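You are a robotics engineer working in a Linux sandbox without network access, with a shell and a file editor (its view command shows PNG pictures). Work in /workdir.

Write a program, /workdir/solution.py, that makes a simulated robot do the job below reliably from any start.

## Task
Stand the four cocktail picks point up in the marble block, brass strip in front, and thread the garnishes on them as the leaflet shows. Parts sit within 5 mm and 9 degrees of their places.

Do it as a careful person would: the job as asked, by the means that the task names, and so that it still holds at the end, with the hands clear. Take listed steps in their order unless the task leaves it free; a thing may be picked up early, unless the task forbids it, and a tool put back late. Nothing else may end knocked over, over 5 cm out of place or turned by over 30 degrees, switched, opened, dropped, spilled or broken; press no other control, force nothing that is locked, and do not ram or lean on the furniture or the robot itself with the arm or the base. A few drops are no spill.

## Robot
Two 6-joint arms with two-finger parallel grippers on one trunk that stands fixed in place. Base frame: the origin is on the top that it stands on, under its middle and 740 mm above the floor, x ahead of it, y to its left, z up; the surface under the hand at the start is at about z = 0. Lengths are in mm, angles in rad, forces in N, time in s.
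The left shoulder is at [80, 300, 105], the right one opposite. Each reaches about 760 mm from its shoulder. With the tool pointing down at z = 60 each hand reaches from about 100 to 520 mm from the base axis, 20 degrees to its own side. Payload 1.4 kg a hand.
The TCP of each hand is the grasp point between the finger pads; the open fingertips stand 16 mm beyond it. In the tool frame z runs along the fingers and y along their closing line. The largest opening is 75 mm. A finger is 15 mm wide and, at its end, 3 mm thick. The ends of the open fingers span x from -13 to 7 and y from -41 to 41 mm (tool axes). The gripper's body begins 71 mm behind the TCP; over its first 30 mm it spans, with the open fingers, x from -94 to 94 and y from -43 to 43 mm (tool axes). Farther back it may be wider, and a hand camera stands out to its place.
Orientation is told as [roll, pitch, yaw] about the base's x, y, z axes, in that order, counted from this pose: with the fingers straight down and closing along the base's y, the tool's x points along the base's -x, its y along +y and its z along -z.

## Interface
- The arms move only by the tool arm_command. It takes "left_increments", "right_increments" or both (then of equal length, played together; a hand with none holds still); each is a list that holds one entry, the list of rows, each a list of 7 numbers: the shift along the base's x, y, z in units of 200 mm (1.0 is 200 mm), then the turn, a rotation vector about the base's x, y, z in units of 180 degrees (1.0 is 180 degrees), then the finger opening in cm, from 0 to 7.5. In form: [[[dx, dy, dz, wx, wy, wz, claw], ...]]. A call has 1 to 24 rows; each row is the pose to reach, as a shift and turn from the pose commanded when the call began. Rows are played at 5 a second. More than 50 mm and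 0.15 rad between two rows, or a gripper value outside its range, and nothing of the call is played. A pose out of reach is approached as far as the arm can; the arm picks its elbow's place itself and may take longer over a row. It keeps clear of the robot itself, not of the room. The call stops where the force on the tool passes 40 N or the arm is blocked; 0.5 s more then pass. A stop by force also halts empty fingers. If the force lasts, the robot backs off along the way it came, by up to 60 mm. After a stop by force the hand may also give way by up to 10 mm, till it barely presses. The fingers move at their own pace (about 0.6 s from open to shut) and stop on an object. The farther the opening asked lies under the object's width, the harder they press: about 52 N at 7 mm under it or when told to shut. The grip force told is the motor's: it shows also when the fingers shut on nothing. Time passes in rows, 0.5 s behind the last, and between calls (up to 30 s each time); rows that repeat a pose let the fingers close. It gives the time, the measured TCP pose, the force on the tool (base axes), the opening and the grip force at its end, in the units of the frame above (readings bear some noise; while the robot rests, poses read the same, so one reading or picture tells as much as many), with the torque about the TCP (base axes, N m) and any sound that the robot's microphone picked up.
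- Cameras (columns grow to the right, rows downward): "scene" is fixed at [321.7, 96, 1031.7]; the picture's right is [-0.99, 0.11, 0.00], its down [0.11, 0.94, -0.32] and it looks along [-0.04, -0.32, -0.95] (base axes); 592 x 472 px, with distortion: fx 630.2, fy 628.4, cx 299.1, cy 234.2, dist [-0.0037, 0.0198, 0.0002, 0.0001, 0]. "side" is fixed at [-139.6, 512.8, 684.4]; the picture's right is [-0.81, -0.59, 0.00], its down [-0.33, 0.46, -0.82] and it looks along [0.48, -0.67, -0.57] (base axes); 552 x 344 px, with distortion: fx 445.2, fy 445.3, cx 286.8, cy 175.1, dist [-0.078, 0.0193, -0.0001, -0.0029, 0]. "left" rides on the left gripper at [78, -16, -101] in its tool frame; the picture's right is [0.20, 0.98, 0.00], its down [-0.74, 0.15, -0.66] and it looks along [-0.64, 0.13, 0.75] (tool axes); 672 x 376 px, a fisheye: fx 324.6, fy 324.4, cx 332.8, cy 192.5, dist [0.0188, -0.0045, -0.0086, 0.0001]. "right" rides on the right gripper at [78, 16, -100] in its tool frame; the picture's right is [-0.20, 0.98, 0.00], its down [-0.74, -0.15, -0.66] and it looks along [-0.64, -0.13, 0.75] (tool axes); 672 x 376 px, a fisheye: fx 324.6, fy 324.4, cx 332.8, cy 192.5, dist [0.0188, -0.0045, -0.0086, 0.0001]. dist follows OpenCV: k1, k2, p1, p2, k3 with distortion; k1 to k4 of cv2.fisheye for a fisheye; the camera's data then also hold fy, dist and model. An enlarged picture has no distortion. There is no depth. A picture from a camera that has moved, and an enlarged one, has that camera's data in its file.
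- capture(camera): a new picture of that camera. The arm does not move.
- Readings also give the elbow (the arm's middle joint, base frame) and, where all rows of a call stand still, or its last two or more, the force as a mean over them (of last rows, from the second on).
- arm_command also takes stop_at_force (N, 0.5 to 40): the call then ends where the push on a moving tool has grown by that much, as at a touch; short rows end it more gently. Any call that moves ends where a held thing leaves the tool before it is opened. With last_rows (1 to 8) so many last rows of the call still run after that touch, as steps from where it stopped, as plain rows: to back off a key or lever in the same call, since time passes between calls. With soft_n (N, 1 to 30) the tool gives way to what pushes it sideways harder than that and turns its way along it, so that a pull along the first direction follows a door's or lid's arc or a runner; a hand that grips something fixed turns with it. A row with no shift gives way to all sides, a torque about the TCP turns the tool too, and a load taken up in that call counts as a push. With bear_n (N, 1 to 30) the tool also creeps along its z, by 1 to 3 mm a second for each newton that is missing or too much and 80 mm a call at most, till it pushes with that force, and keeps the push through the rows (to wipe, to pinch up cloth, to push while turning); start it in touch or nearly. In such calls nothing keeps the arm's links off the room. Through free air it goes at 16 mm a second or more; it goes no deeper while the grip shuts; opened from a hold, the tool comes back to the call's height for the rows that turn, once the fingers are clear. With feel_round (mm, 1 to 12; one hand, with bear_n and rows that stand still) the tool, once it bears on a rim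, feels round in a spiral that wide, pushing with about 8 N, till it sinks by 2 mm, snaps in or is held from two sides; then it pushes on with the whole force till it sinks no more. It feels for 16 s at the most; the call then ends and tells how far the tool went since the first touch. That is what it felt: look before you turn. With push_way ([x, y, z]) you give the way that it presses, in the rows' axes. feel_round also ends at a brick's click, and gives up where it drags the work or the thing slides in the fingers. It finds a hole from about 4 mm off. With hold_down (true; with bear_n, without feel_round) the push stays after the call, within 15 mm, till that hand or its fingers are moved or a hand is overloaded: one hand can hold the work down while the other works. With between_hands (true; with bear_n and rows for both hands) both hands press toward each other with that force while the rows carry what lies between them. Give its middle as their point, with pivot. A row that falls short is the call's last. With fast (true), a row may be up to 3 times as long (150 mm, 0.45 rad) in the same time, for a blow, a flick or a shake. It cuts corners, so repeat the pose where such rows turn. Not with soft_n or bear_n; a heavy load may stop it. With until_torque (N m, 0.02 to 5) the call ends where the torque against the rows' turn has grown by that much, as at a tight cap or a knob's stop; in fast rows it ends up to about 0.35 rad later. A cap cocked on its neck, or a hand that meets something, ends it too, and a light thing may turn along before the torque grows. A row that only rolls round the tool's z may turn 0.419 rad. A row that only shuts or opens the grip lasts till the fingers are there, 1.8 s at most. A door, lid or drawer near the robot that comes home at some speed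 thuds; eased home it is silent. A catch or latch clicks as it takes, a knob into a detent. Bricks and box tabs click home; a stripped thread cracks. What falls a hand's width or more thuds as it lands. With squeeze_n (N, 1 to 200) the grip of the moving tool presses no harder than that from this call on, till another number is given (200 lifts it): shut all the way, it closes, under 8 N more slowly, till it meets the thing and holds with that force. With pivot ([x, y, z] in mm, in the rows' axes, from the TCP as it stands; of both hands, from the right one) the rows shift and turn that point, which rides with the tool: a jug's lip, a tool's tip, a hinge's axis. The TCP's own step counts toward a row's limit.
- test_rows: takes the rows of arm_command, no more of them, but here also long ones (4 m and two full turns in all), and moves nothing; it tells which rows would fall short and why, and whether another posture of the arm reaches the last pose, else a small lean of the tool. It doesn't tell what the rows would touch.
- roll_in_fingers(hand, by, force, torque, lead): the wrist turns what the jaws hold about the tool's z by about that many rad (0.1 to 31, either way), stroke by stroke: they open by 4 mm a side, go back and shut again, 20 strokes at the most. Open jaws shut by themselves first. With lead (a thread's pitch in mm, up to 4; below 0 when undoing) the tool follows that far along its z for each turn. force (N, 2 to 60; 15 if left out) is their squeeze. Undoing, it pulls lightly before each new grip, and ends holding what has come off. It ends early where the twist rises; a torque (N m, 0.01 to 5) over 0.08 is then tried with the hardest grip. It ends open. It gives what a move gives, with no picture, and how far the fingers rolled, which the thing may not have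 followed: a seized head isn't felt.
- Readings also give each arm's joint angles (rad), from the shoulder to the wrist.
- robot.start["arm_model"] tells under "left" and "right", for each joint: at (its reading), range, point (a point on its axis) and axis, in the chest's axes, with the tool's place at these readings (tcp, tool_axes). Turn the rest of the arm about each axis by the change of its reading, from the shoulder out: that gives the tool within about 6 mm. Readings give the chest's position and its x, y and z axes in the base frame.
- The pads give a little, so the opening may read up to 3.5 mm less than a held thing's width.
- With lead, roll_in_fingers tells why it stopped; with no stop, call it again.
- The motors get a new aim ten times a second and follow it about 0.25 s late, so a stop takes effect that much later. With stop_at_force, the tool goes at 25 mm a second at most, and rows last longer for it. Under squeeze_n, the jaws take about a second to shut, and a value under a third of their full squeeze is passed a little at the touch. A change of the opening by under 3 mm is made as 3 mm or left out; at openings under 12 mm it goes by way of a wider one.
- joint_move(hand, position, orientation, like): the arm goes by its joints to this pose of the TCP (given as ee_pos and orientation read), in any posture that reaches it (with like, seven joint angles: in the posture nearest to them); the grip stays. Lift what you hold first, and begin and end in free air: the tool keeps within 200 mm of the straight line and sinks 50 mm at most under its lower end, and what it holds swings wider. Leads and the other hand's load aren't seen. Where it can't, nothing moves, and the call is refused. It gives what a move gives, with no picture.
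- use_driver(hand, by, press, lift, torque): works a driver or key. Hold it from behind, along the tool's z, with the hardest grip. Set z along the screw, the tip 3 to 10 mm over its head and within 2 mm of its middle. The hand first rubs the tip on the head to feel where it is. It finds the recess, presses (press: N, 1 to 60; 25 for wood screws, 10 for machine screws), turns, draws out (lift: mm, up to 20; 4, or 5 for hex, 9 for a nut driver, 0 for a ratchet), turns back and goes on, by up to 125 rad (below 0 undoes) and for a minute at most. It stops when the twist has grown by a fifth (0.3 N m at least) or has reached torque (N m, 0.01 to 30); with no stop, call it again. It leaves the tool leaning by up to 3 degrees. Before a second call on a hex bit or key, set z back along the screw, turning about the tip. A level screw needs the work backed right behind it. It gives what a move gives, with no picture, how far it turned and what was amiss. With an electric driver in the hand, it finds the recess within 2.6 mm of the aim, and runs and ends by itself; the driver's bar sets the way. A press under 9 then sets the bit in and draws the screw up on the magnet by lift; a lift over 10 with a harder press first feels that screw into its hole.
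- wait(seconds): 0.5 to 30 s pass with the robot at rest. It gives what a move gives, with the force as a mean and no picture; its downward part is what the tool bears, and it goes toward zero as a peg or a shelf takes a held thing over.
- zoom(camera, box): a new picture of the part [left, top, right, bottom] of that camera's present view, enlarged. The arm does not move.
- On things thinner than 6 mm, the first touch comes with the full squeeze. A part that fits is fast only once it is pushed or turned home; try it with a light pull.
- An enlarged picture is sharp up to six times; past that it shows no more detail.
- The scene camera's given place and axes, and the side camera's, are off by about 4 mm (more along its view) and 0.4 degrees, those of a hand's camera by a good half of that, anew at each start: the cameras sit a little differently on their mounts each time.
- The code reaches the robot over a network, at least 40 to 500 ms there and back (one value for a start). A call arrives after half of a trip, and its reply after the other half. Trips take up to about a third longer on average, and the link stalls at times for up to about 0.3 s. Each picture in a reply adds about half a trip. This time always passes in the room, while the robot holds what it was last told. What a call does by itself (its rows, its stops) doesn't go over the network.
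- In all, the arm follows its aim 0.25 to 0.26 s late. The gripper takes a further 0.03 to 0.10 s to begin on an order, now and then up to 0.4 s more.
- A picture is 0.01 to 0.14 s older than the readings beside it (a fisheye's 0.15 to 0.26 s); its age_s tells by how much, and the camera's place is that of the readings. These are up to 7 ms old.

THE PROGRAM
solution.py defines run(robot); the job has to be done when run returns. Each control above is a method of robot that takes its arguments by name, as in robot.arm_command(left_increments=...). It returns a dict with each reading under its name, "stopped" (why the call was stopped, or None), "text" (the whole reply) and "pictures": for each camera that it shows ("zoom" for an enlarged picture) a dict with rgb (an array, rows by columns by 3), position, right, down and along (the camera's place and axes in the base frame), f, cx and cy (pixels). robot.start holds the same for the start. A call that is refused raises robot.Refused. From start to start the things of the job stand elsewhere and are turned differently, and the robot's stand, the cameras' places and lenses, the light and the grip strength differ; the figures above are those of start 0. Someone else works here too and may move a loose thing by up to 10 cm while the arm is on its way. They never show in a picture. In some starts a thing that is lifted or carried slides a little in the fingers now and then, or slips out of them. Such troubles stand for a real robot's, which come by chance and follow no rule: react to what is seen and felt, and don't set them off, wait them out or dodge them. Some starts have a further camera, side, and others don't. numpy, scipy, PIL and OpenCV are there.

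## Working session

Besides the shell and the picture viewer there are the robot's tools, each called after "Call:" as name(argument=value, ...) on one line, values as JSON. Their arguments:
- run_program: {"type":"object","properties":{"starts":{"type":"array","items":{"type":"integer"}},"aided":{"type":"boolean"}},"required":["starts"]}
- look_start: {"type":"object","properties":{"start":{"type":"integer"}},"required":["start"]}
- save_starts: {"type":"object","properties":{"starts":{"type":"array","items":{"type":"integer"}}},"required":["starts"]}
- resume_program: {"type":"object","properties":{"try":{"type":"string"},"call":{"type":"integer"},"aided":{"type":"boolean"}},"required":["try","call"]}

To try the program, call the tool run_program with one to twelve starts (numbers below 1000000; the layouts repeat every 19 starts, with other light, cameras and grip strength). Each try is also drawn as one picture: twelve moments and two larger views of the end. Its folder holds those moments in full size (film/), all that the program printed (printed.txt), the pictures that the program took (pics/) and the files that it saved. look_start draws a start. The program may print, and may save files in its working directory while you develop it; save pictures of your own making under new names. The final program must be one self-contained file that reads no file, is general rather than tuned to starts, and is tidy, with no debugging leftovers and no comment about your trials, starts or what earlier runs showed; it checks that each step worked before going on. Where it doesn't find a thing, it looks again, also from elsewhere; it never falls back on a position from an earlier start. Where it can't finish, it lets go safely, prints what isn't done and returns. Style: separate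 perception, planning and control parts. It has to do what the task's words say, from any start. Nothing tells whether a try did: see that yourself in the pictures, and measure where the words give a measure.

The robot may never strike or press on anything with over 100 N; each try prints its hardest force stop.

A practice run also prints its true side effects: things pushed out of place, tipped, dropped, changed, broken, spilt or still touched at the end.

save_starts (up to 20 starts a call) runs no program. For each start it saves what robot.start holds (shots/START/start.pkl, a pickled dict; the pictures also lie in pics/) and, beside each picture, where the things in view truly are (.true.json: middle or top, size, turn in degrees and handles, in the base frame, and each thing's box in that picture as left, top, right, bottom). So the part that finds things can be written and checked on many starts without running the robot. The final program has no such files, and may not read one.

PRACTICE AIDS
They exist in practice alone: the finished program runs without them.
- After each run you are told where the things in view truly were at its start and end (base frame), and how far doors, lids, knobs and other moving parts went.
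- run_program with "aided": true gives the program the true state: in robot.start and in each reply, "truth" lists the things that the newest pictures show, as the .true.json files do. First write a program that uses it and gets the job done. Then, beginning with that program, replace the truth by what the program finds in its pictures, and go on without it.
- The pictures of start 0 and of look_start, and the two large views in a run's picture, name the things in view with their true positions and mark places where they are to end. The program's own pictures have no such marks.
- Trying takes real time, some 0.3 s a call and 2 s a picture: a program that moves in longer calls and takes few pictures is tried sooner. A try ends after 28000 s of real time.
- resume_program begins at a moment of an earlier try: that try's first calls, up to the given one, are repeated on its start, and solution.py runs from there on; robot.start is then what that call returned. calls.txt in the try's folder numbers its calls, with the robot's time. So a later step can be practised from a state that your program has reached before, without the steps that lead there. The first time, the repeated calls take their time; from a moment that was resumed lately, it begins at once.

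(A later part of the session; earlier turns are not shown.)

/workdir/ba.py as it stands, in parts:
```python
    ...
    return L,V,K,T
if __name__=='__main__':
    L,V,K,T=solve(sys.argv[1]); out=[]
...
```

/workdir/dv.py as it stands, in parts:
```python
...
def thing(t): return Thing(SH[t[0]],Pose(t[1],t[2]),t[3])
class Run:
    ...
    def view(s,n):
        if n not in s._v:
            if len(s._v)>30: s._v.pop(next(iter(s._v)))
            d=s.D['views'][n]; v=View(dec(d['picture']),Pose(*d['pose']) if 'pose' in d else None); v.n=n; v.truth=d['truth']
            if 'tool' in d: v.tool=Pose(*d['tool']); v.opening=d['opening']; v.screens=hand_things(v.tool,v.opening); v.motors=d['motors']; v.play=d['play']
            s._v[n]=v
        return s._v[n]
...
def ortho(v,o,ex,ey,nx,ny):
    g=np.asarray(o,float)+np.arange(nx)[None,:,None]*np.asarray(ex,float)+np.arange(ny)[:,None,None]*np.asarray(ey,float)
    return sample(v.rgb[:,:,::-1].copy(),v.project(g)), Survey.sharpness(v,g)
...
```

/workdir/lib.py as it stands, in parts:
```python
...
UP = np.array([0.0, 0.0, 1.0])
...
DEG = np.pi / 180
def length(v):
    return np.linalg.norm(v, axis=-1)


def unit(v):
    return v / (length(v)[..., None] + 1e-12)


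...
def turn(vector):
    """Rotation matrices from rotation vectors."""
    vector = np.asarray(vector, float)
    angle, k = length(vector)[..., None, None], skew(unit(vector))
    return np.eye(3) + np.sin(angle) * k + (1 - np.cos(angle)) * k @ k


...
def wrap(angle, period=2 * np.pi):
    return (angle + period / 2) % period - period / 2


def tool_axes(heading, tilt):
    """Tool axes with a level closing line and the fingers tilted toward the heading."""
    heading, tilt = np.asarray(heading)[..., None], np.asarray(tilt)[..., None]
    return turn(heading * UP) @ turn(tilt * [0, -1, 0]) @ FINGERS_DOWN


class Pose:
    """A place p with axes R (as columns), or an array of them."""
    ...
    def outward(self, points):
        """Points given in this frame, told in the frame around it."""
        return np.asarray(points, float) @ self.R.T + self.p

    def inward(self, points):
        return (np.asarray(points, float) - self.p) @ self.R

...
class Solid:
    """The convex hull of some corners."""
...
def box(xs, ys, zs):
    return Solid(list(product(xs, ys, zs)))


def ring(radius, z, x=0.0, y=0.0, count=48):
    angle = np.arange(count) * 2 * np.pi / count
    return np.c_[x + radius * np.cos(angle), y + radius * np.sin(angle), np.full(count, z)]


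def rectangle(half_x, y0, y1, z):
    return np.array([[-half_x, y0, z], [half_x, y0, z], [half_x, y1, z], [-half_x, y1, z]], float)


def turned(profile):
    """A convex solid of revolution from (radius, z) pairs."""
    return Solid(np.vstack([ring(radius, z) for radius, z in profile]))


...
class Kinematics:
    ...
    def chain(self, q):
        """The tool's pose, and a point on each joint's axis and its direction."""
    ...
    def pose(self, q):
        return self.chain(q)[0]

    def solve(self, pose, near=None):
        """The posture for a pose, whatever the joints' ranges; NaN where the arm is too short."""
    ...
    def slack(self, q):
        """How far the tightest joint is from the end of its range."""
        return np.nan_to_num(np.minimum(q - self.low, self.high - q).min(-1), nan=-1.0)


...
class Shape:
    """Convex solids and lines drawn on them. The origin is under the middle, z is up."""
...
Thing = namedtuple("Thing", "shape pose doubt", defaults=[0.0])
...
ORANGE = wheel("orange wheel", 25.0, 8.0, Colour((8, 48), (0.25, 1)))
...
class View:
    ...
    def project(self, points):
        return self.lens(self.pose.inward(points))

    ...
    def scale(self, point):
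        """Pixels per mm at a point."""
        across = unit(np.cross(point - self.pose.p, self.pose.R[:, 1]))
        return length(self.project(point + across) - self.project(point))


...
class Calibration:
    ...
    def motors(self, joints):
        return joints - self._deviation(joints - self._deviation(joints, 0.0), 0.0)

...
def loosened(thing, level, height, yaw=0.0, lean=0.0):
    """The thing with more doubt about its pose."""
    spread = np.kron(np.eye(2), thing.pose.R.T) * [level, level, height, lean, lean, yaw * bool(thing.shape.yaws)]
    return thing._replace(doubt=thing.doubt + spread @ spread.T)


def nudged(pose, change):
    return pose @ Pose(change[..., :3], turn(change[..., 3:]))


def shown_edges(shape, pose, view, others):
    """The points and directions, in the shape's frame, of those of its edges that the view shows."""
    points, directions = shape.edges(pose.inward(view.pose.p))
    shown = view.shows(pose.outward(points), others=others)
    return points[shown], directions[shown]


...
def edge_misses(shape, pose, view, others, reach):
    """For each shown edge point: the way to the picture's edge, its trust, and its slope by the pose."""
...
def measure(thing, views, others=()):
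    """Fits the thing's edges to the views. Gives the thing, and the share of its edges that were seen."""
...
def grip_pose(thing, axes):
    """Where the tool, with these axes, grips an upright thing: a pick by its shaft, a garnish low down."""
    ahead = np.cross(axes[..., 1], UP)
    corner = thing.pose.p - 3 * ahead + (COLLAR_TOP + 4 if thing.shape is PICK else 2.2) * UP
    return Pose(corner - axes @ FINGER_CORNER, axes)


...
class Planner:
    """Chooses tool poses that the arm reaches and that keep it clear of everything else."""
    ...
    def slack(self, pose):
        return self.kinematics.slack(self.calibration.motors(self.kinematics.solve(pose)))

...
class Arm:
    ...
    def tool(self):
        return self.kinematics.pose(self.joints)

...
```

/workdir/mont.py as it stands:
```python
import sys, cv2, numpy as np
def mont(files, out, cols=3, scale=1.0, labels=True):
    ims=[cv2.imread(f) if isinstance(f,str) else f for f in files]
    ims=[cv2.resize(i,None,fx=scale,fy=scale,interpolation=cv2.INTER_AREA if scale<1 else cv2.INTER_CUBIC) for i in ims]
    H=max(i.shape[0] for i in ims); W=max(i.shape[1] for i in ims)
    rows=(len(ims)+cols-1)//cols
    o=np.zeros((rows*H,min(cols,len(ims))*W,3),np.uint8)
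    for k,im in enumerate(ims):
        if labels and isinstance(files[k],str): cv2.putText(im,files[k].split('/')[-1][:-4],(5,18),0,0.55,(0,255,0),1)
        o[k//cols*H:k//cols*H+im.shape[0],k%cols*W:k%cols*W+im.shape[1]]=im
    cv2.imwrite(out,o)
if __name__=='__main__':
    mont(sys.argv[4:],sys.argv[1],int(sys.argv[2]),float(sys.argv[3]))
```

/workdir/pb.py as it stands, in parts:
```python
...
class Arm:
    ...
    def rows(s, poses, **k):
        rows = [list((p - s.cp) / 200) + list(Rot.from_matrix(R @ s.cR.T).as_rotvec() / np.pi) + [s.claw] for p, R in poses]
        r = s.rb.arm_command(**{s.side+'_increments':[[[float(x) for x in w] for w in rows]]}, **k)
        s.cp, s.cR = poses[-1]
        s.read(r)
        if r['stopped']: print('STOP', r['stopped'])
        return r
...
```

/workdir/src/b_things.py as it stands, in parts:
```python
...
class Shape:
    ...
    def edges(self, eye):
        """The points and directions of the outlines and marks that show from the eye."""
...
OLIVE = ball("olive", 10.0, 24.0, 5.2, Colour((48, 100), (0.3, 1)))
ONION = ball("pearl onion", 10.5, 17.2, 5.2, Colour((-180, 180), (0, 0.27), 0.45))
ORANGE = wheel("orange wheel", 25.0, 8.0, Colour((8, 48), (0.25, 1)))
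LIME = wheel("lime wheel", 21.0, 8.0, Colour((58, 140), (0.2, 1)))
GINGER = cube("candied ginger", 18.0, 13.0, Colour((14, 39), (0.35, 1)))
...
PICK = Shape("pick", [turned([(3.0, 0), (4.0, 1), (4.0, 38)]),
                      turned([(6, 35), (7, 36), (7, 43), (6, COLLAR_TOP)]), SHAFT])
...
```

View /workdir/v/a.png

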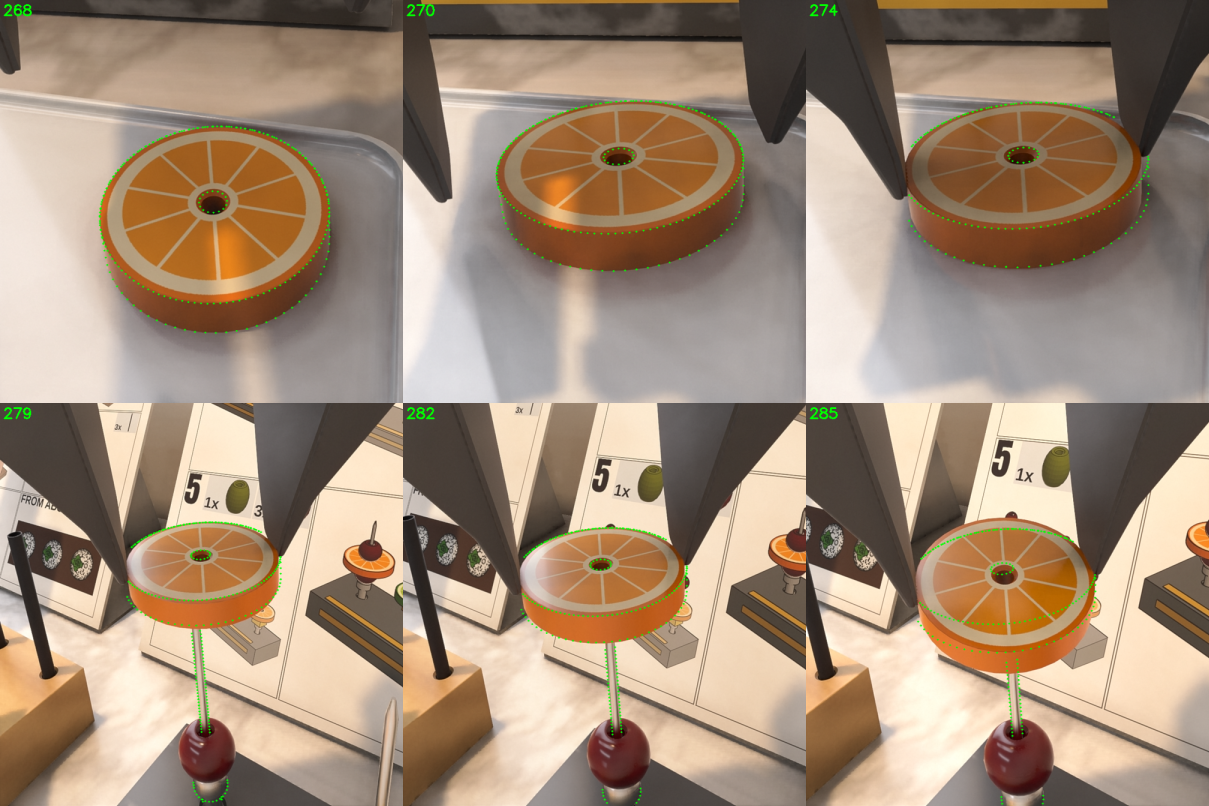

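```bash
cd /workdir && grep -n -B3 -A4 "squeeze_n': 5" runs/011_start13/notes.txt | cut -c1-150 | grep -E "fit|fingers"; cat > t18.py <<'E'
from dv import *
# crops about a fitted thing: run scale view...
r=Run(sys.argv[1]); ims=[]; half=float(sys.argv[3])
for n in map(int,sys.argv[4:]):
    v=r.view(n); k,o=[(k,o) for k,o in r.fits if k['views']==[n]][0]; t=thing(o['after'])
    c=t.pose.outward(t.shape.height/2*UP); d=unit(c-v.pose.p); ex=unit(np.cross(d,UP)); ey=np.cross(d,ex); s=2*half/400
    im,_=ortho(v,c-half*(ex+ey),s*ex,s*ey,400,400)
    P,_=t.shape.edges(t.pose.inward(v.pose.p)); P=t.pose.outward(P)-v.pose.p; P=P/(P@d)[:,None]*length(c-v.pose.p)
    for u in np.c_[P@ex,P@ey]/s+200: cv2.circle(im,tuple(np.round(u*16).astype(int)),14,(0,255,0),-1,cv2.LINE_AA,4)
    cv2.putText(im,str(n),(5,25),0,0.8,(0,255,0),2); ims.append(im)
mont(ims,'v/a.png',int(sys.argv[2]),1.0)
E
```

```text
157-164   fit remeasure cherry 0.78 [271.6 -48.2   2.6] d [-0.1  0.6 -0.2] lean [-0.1  0. ]
159:166  fingers (0,) {'squeeze_n': 5} -> 21.8 3.5
160-167   fit check_hand cherry 0.80 [270.3 -46.9   3.3] d [0.2 0.7 0.7] lean [-0.1  0.4]
162-169   fit check_hand cherry 0.80 [269.4 -47.6  37.8] d [0.3 0.1 0.1] lean [-0.4  0.4]
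185-187   fit remeasure candied ginger 0.81 [ 189.4 -183.2    3.7] d [-0.  -0.2  0.2] lean [ 0. -0.]
187:189  fingers (0,) {'squeeze_n': 5} -> 17.8 7.1
188-190   fit check_hand candied ginger 0.81 [ 188.  -182.8    3.7] d [0.3 0.4 0.1] lean [ 0.6 -0.2]
190-192   fit check_hand candied ginger 0.84 [ 186.9 -182.9   38.3] d [ 0.5  0.  -0.2] lean [-0.2 -0.5]
213-213   fit remeasure olive 0.72 [ 265.5 -108.4    3.8] d [-0.3  0.3  0.1] lean [-0.  0.]
215:215  fingers (0,) {'squeeze_n': 5} -> 18.5 3.4
216-216   fit check_hand olive 0.67 [ 264.4 -107.9    3.8] d [-0.4  0.9 -0. ] lean [-0.3  0.3]
218-218   fit check_hand olive 0.69 [ 262.1 -109.5   38.6] d [-0.9  0.3  0.3] lean [-0.6  0. ]
241-240   fit remeasure pineapple cube 0.78 [210.2  39.8   3.4] d [ 0.2 -0.4  0.3] lean [ 0.2 -0.1]
243:246  fingers (0,) {'squeeze_n': 5} -> 19.1 7.8
244-247   fit check_hand pineapple cube 0.87 [209.   40.9   4. ] d [1.  0.7 0.7] lean [0.5 0.1]
246-249   fit check_hand pineapple cube 0.89 [208.1  39.4  37.7] d [ 0.1  0.  -0.2] lean [ 1.  -0.1]
269-270   fit remeasure orange wheel 0.89 [ 255.8 -180.7    3.2] d [0.3 0.4 0.2] lean [ 0.4 -0.1]
271:273  fingers (0,) {'squeeze_n': 5} -> 46.9 5.8
272-274   fit check_hand orange wheel 0.65 [ 256.6 -181.1    3.3] d [0.6 0.3 0.1] lean [ 0.9 -0.5]
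274-276   fit check_hand orange wheel 0.60 [ 256.3 -180.8   37.6] d [ 0.3  0.5 -0.2] lean [ 2.3 -0.4]
```

```bash
cd /workdir && python3 t18.py 011_start13 4 20 164 187 213 240 167 190 216 247
```

```text
(no output)
```

View /workdir/v/a.png

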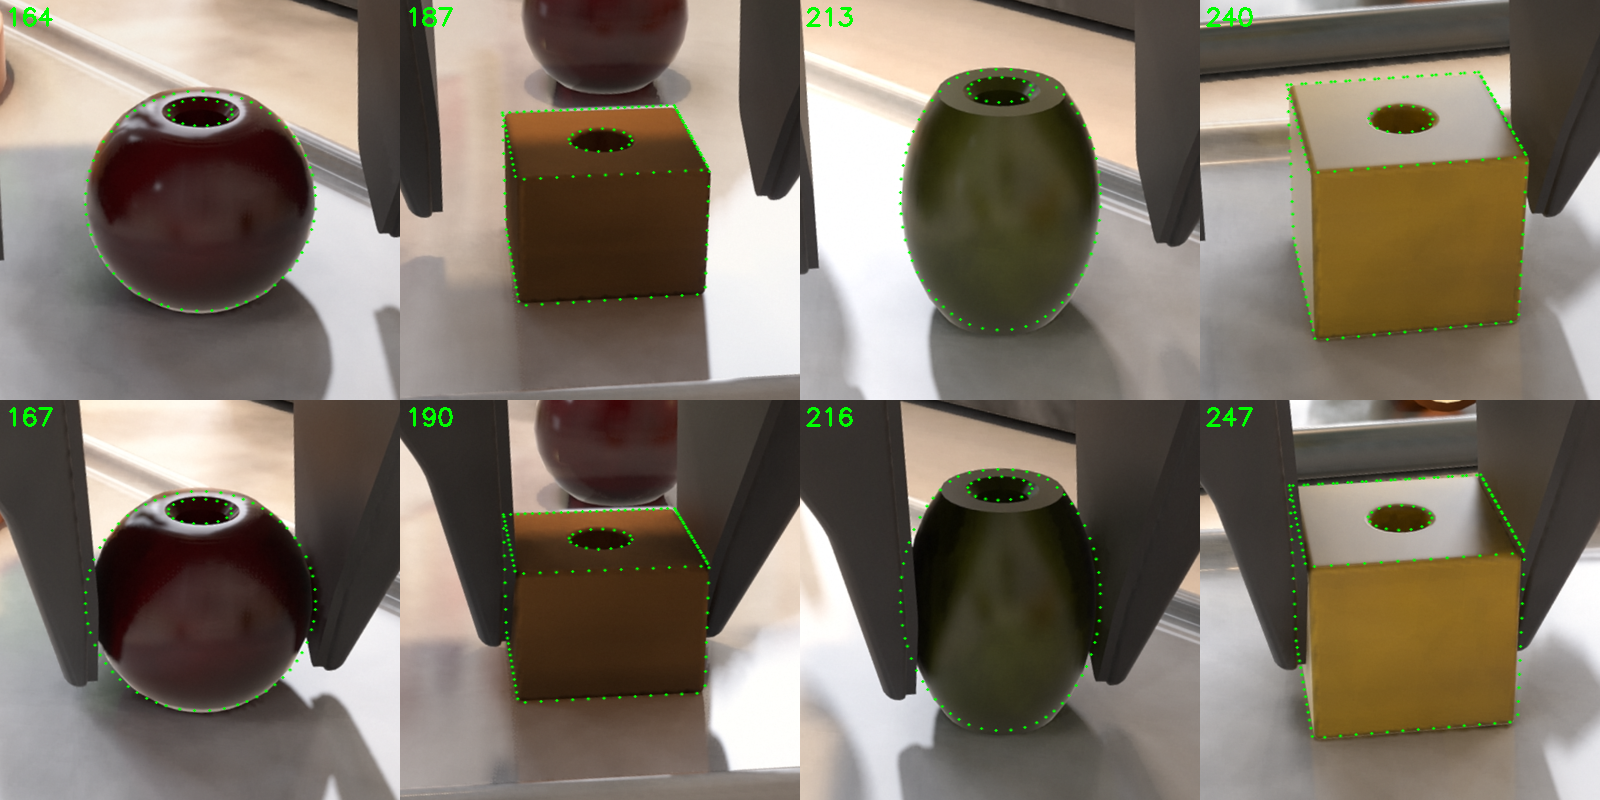

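```bash
cd /workdir && cat > t19.py <<'E'
from dv import *
import lib
def ball2(name,radius,height,end,marks):
    lat=np.linspace(-1,1,17)*np.arccos(end/radius); z=height/2*(1+np.sin(lat)/np.sin(lat[-1]))
    return Shape(name,[turned(zip(radius*np.cos(lat),z))],marks,1.0)
def crop(v,t,half,n=500):
    c=t.pose.outward(t.shape.height/2*UP); d=unit(c-v.pose.p); ex=unit(np.cross(d,UP)); ey=np.cross(d,ex); s=2*half/n
    im,_=ortho(v,c-half*(ex+ey),s*ex,s*ey,n,n); im=(255*(im/255.)**0.7).astype(np.uint8)
    P,_=t.shape.edges(t.pose.inward(v.pose.p)); P=t.pose.outward(P)-v.pose.p; P=P/(P@d)[:,None]*length(c-v.pose.p)
    for u in np.c_[P@ex,P@ey]/s+n/2: cv2.circle(im,tuple(np.round(u*16).astype(int)),14,(0,255,0),-1,cv2.LINE_AA,4)
    return im
if __name__=='__main__':
    r=Run('011_start13'); ims=[]
    S={'cherry':ball2('cherry',11.5,19.5,6.1,[ring(3.9,19.5)]),'olive':ball2('olive',10,23.8,6.1,[ring(3.9,23.8),ring(6.1,23.8)]),'orange wheel':ORANGE}
    for n in (162,164,211,213,268,270):
        v=r.view(n); k,o=[(k,o) for k,o in r.fits if k['views']==[n]][0]; t=thing(o['after'])
        t2,su=measure(loosened(Thing(S[t.shape.name],t.pose),2,2,0,0.003),[v])
        print(n,t.shape.name,su,t.pose.p,t2.pose.p); ims.append(crop(v,t2,t.shape.radius*1.1+4))
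    mont(ims,'v/a.png',3,1.0)
E
python3 t19.py
```

```text
162 cherry 0.9393047255858574 [272.15 -48.43   2.82] [272.88 -47.71   1.74]
164 cherry 0.9219069426953048 [271.58 -48.17   2.63] [272.47 -47.26   1.95]
211 olive 0.8451755248852719 [ 265.9  -108.38    3.67] [ 265.95 -108.39    3.67]
213 olive 0.8247805826255568 [ 265.47 -108.42    3.82] [ 265.73 -108.25    3.68]
268 orange wheel 0.9012143501770417 [ 255.68 -181.16    3.  ] [ 256.   -181.09    2.62]
270 orange wheel 0.8926071960910718 [ 255.77 -180.72    3.2 ] [ 255.86 -180.66    3.15]
```

View /workdir/v/a.png

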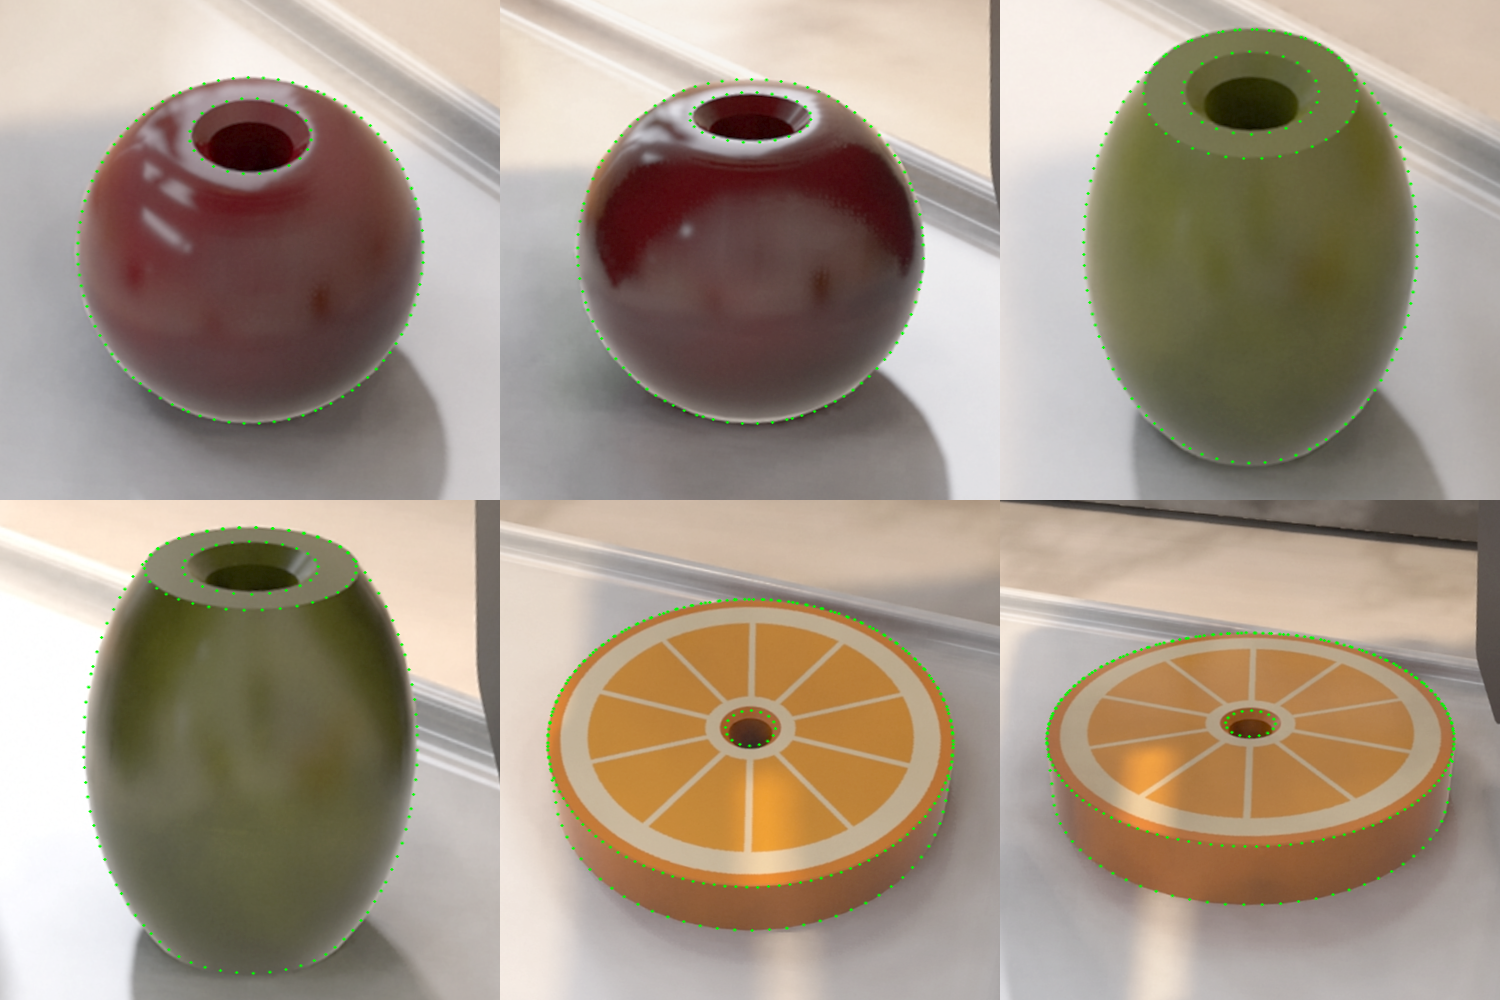

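```bash
cd /workdir && cat > t20.py <<'E'
from dv import *
def tipcrop(v,side,half=14,n=330,things=None):
    c=v.tool.outward([0,side*v.opening/2,8]); d=unit(c-v.pose.p); ex=unit(np.cross(d,-v.tool.axis)); ey=np.cross(d,ex); s=2*half/n
    im,_=ortho(v,c-half*(ex+ey),s*ex,s*ey,n,n); im=(255*(im/255.)**0.55).astype(np.uint8)
    for t in things or v.screens[:2]:
        P,_=t.shape.edges(t.pose.inward(v.pose.p)); P=t.pose.outward(P)-v.pose.p; P=P/(P@d)[:,None]*length(c-v.pose.p)
        for u in np.c_[P@ex,P@ey]/s+n/2: cv2.circle(im,tuple(np.round(u*16).astype(int)),14,(0,255,0),-1,cv2.LINE_AA,4)
    return im
if __name__=='__main__':
    ims=[]
    for name,ns in (('011_start13',(270,274,164,167)),('011_start0',(44,47)),('010_start0',(44,)),('010_start13',(44,))):
        r=Run(name); print(name,r.C.errors[24:27],r.C.errors[27:]*1e3,r.C.nominal_mount.p)
        for n in ns:
            n=min(r.D['views'],key=lambda k:abs(k-n)); v=r.view(n)
            for side in (1,-1): ims.append(tipcrop(v,side))
    mont(ims,'v/a.png',4,1.0)
E
python3 t20.py
```

```text
011_start13 [-3.75  1.08  1.34] [ 1.72 -5.28 -0.84] [  77.77   16.41 -101.6 ]
011_start0 [ 1.32 -0.32 -1.56] [-0.    1.91  0.64] [  78.22   16.17 -101.46]
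010_start0 [ 1.27 -0.48 -2.48] [0.18 1.82 0.73] [  78.22   16.17 -101.46]
010_start13 [-3.64  1.2   0.55] [ 2.56 -3.86 -0.89] [  77.77   16.41 -101.6 ]
```

View /workdir/v/a.png

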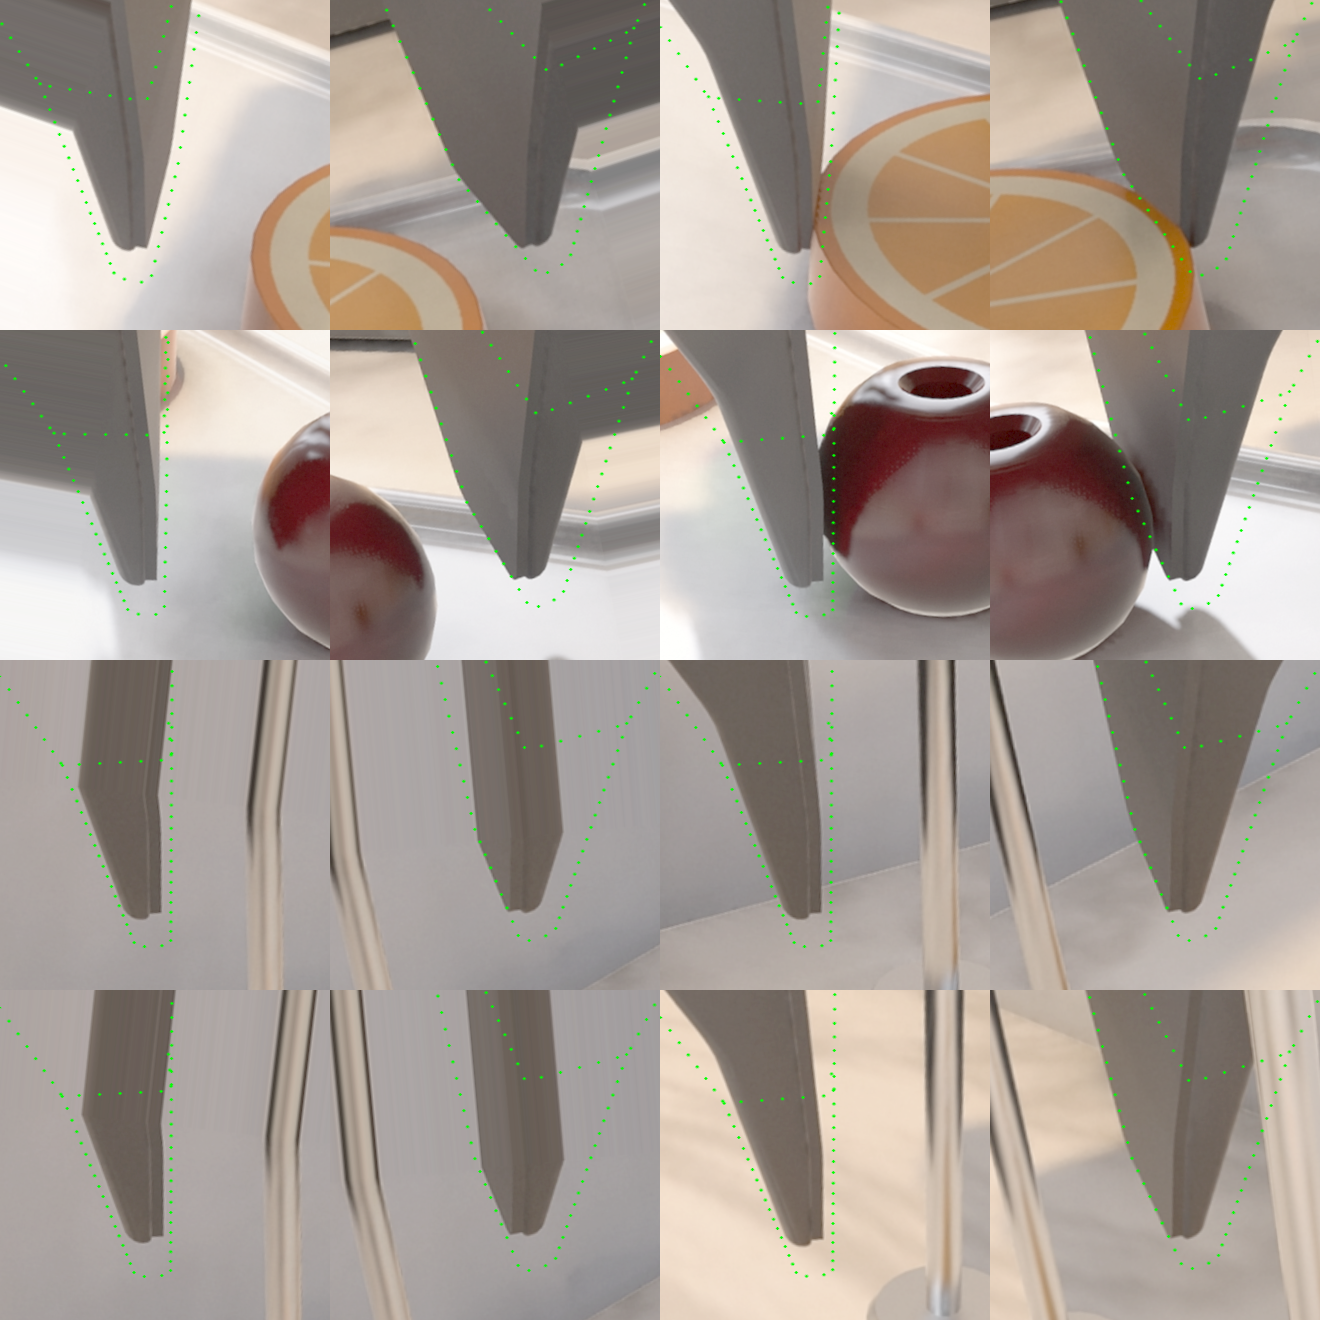

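```bash
cd /workdir && cat > t21.py <<'E'
from dv import *
from t19 import crop
def mk(name,p):
    s=np.array([p.get('sx',1),p.get('sy',1),p.get('sz',1)]); h=p['h']; R=p['R']; m=p.get('m',3.7)
    if 'end' in p:
        u=np.linspace(-1,1,17); el=np.sqrt(R*R-(R*R-p['end']**2)*u*u); pa=R-(R-p['end'])*u*u; r=el+p.get('b',0)*(pa-el)
        C=np.vstack([ring(a,z) for a,z in zip(r,h/2*(1+u))]); M=[ring(m,h)]+[ring(p['end'],h)]*(name=='olive')
    elif 'r1' in p: C=np.vstack([ring(R,0),ring(R,h)]); M=[ring(p[k],h+p.get('dz',0)) for k in ('r1','r2','r3')]+[ring(m,h)]
    else: C=box((-R,R),(-R,R),(0,h)).corners; M=[rectangle(R,-R,R,h),ring(m,h)]
    return Shape(name,[Solid(C*s)],[x*s for x in M],1.0,yaws=(-1,1) if len(C)==8 else None)
def fit(name,p,free,obs,prior=0.3):
    # obs: list of (view, thing with doubt, others)
    p=dict(p); F=[]; X=[np.zeros(6) for o in obs]
    for v,t,o in obs: w,d=np.linalg.eigh(t.doubt); F.append(d*np.sqrt(w.clip(0)))
    for reach in (1,.7,.5,.4,.3,.3,.3):
        sh=mk(name,p); rows=[]; rhs=[]; n=len(free); N=n+6*len(obs); tr=[]; res=[]
        alts=[mk(name,dict(p,**{k:p[k]+(0.002 if k[0]=='s' else 0.02)})) for k in free]
        for i,(v,t,o) in enumerate(obs):
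            pose=nudged(t.pose,F[i]@X[i]); ways,trust,slope=edge_misses(sh,pose,v,o,reach)
            P,D=shown_edges(sh,pose,v,o); px=v.project(pose.outward(P)); al=unit(v.project(pose.outward(P+.1*D))-px); nr=al[:,::-1]*[1,-1]; sc=v.scale(pose.p)
            J=np.zeros((len(ways),N)); J[:,n+6*i:n+6*i+6]=slope@F[i]
            for j,(k,a) in enumerate(zip(free,alts)):
                Q,E=a.edges(pose.inward(v.pose.p)); qx=v.project(pose.outward(Q)); idx=length(px[:,None]-qx).argmin(1)
                n2=unit(nr+unit(v.project(pose.outward(Q+.1*E))-qx)[idx][:,::-1]*[1,-1])
                J[:,j]=((qx[idx]-px)*n2).sum(1)/sc/(0.002 if k[0]=='s' else 0.02)
            w=np.sqrt(trust/max(len(trust),40))/0.08; rows.append(J*w[:,None]); rhs.append(ways*w); tr.append(trust.mean()); res.append(np.sqrt((trust*ways**2).sum()/trust.sum()))
            E=np.zeros((6,N)); E[:,n+6*i:n+6*i+6]=np.eye(6); rows.append(E); rhs.append(-X[i])
        rows.append(np.eye(N)[:n]*prior); rhs.append(np.zeros(n))
        st=np.linalg.lstsq(np.vstack(rows),np.concatenate(rhs),rcond=None)[0]
        for j,k in enumerate(free): p[k]+=st[j]
        for i in range(len(obs)): X[i]=X[i]+st[n+6*i:n+6*i+6]
    return p,[Thing(mk(name,p),nudged(t.pose,F[i]@X[i])) for i,(v,t,o) in enumerate(obs)],np.array(tr),np.array(res)
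P0={'cherry':dict(R=11.35,h=19.2,end=6.0,b=0.,m=3.7),'olive':dict(R=10,h=24,end=6.1,b=0.,m=3.7),'pearl onion':dict(R=10.5,h=17.1,end=6.1,b=0.,m=3.7),'orange wheel':dict(R=25,h=8,r1=23.4,r2=20,r3=5.5,m=3.7,dz=0.),'lime wheel':dict(R=21,h=8,r1=19.6,r2=16.8,r3=5.5,m=3.7,dz=0.),'candied ginger':dict(R=9,h=13,m=3.3),'pineapple cube':dict(R=10,h=18,m=3.3)}
def show(p): return ' '.join(f'{k}={v:.3f}' for k,v in p.items())
if __name__=='__main__':
    r=Run('011_start13'); ims=[]
    def ob(n): k,o=[(k,o) for k,o in r.fits if k['views']==[n]][0]; return r.view(n),thing(o['after']),[thing(x) for x in k['others']]
    for a,b,c in ((162,164,167),(185,187,190),(211,213,216),(238,240,247),(268,270,274)):
        O=[ob(a),ob(b)]; name=O[0][1].shape.name
        O=[(v,loosened(t._replace(doubt=0),2,2,0.03,0.003),o) for v,t,o in O]
        p,T,tr,res=fit(name,P0[name],[k for k in P0[name] if k!='R'],O); print(name,show(p),tr,res,T[0].pose.p,T[1].pose.p)
        v,t,o=ob(c); yaw=v.tool.yaw if not t.shape.yaws else v.tool.yaw+wrap(t.pose.yaw-v.tool.yaw,np.pi/2); H=turn(yaw*UP)
        t=Thing(t.shape,Pose(T[1].pose.p+H[:,1]*((t.pose.p-T[1].pose.p)@H[:,1]),H),np.diag([1,1,0.02,.01,.01,.02*bool(t.shape.yaws)])**2)
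        q,U,tr,res=fit(name,dict(p,sx=1,sy=(v.opening+.5)/t.shape.width,sz=1),['sx','sy','sz'],[(v,t,o)]); print('   ',v.opening,v.opening/2/p['R'],show({k:q[k] for k in ('sx','sy','sz')}),tr,res,(U[0].pose.p-T[1].pose.p)@H)
        ims+=[crop(O[1][0],T[1],t.shape.radius*1.1+4,320),crop(v,U[0],t.shape.radius*1.1+4,320)]
    mont(ims[::2]+ims[1::2],'v/a.png',5,1.0)
E
python3 t21.py
```

```text
cherry R=11.350 h=19.362 end=6.086 b=0.036 m=3.711 [0.96 0.94] [0.06 0.08] [272.19 -48.38   2.64] [271.83 -47.88   2.49]
    21.8 0.960352422907489 sx=0.855 sy=0.974 sz=1.023 [0.87] [0.12] [0.65 1.61 0.  ]
candied ginger R=9.000 h=12.813 m=3.060 [0.91 0.81] [0.07 0.11] [ 189.24 -182.86    3.46] [ 189.45 -183.18    3.78]
    17.8 0.9888888888888889 sx=0.959 sy=1.006 sz=1.021 [0.81] [0.06] [0.12 1.55 0.  ]
olive R=10.000 h=24.223 end=6.141 b=0.842 m=3.672 [0.88 0.88] [0.07 0.09] [ 266.08 -108.3     3.21] [ 265.91 -108.12    3.21]
    18.5 0.925 sx=0.982 sy=0.960 sz=0.997 [0.85] [0.06] [-0.26  1.08 -0.  ]
pineapple cube R=10.000 h=18.003 m=3.177 [0.88 0.78] [0.11 0.14] [209.85  39.7    2.96] [210.33  40.19   3.16]
    19.1 0.9550000000000001 sx=0.968 sy=0.974 sz=1.048 [0.9] [0.09] [0.74 1.38 0.  ]
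orange wheel R=25.000 h=7.923 r1=23.317 r2=20.045 r3=5.561 m=3.745 dz=0.119 [0.91 0.91] [0.07 0.05] [ 255.84 -181.13    2.82] [ 255.71 -180.71    3.27]
    46.9 0.938 sx=0.988 sy=0.953 sz=1.031 [0.89] [0.06] [ 0.34 -0.32  0.  ]
```

View /workdir/v/a.png

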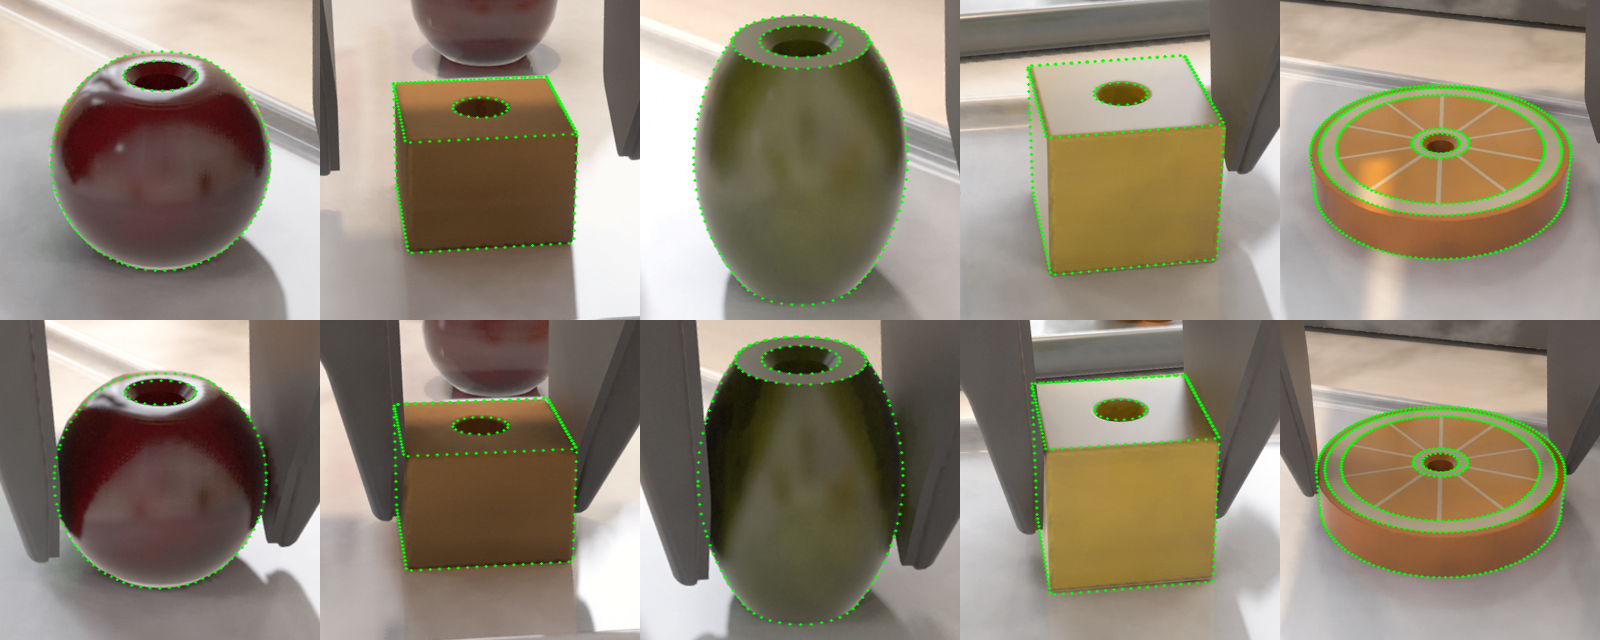

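```bash
cd /workdir && cat > t22.py <<'E'
from dv import *
r=Run('011_start0'); P=Planner(r.C); K=r.K
print(K.low,K.high,K.pivots,K.axes,K.tool.inward(K.pivots[3:]))
t=Thing(PICK,Pose([191,-325,5])); 
for h in (-82,-45,-15,0,45,70):
  for z in (70,115,165,225):
    g=grip_pose(t,tool_axes(h*DEG,26*DEG)); g=Pose([*g.p[:2],z],g.R); q=K.solve(g); print(h,z,q,K.slack(r.C.motors(q)).round(2),length((K.chain(q)[1][3]-K.pivots[0])[:2]).round())
print(r.C.errors[:24].reshape(4,6)*1e3)
E
python3 t22.py
```

```text
[-2.58 -1.54  0.03 -1.54  0.03 -2.06] [3.02 2.06 3.05 1.54 3.11 2.06] [[  60.1 -299.9   64.2]
 [  80.1 -299.7  105.1]
 [ 197.1 -298.7  341.8]
 [ 448.8 -296.4  358.3]
 [ 486.1 -296.1  283.1]
 [ 445.5 -296.1  249. ]] [[ 0.    0.    1.  ]
 [-0.01  1.    0.  ]
 [-0.01  1.    0.  ]
 [-0.01  1.    0.  ]
 [-1.   -0.01  0.03]
 [-0.03  0.01 -1.  ]] [[ -44.02    0.7  -240.31]
 [ -83.52   -0.3  -166.24]
 [ -43.95    0.07 -130.96]]
-82 70 [ 0.09 -0.59  2.45  1.26  2.02  1.52] 0.3 125.0
-82 115 [ 0.09 -0.58  2.27  1.44  2.02  1.52] 0.13 125.0
-82 165 [ 0.09 -0.54  2.04  1.61  2.02  1.52] -0.05 125.0
-82 225 [ 0.09 -0.45  1.74  1.82  2.02  1.52] -0.26 125.0
-45 70 [ 0.01 -0.81  2.53  1.08  1.89  0.74] 0.48 81.0
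-45 115 [ 0.01 -0.77  2.35  1.24  1.89  0.74] 0.33 81.0
-45 165 [ 0.01 -0.71  2.12  1.4   1.89  0.74] 0.17 81.0
-45 225 [ 0.01 -0.6   1.82  1.59  1.89  0.74] -0.02 81.0
-15 70 [-0.16 -0.89  2.57  1.02  1.61  0.09] 0.49 64.0
-15 115 [-0.16 -0.85  2.38  1.16  1.61  0.09] 0.41 64.0
-15 165 [-0.16 -0.77  2.15  1.31  1.61  0.09] 0.26 64.0
-15 225 [-0.16 -0.66  1.85  1.5   1.61  0.09] 0.07 64.0
0 70 [-0.26 -0.89  2.56  1.02  1.46 -0.24] 0.5 66.0
0 115 [-0.26 -0.84  2.37  1.17  1.46 -0.24] 0.4 66.0
0 165 [-0.26 -0.77  2.15  1.32  1.46 -0.24] 0.25 66.0
0 225 [-0.26 -0.65  1.85  1.51  1.46 -0.24] 0.06 66.0
45 70 [-0.46 -0.69  2.49  1.18  1.14 -1.21] 0.38 105.0
45 115 [-0.46 -0.67  2.3   1.35  1.14 -1.21] 0.22 105.0
45 165 [-0.46 -0.61  2.08  1.52  1.14 -1.21] 0.05 105.0
45 225 [-0.46 -0.51  1.78  1.72  1.14 -1.21] -0.16 105.0
70 70 [-0.47 -0.53  2.42  1.31  1.12 -1.71] 0.25 137.0
70 115 [-0.47 -0.53  2.24  1.49  1.12 -1.71] 0.08 137.0
70 165 [-0.47 -0.49  2.02  1.67  1.12 -1.71] -0.11 137.0
70 225 [-0.47 -0.41  1.72  1.89  1.12 -1.71] -0.32 137.0
[[  0.    -3.36   9.4   29.82  13.01 103.25]
 [  1.46  -0.93  -1.26  -0.66  -6.45  -0.31]
 [  0.     9.77  -1.25  27.64   9.23  -0.17]
 [ -2.48  -0.57   0.12  -0.07  -1.4   -0.55]]
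```

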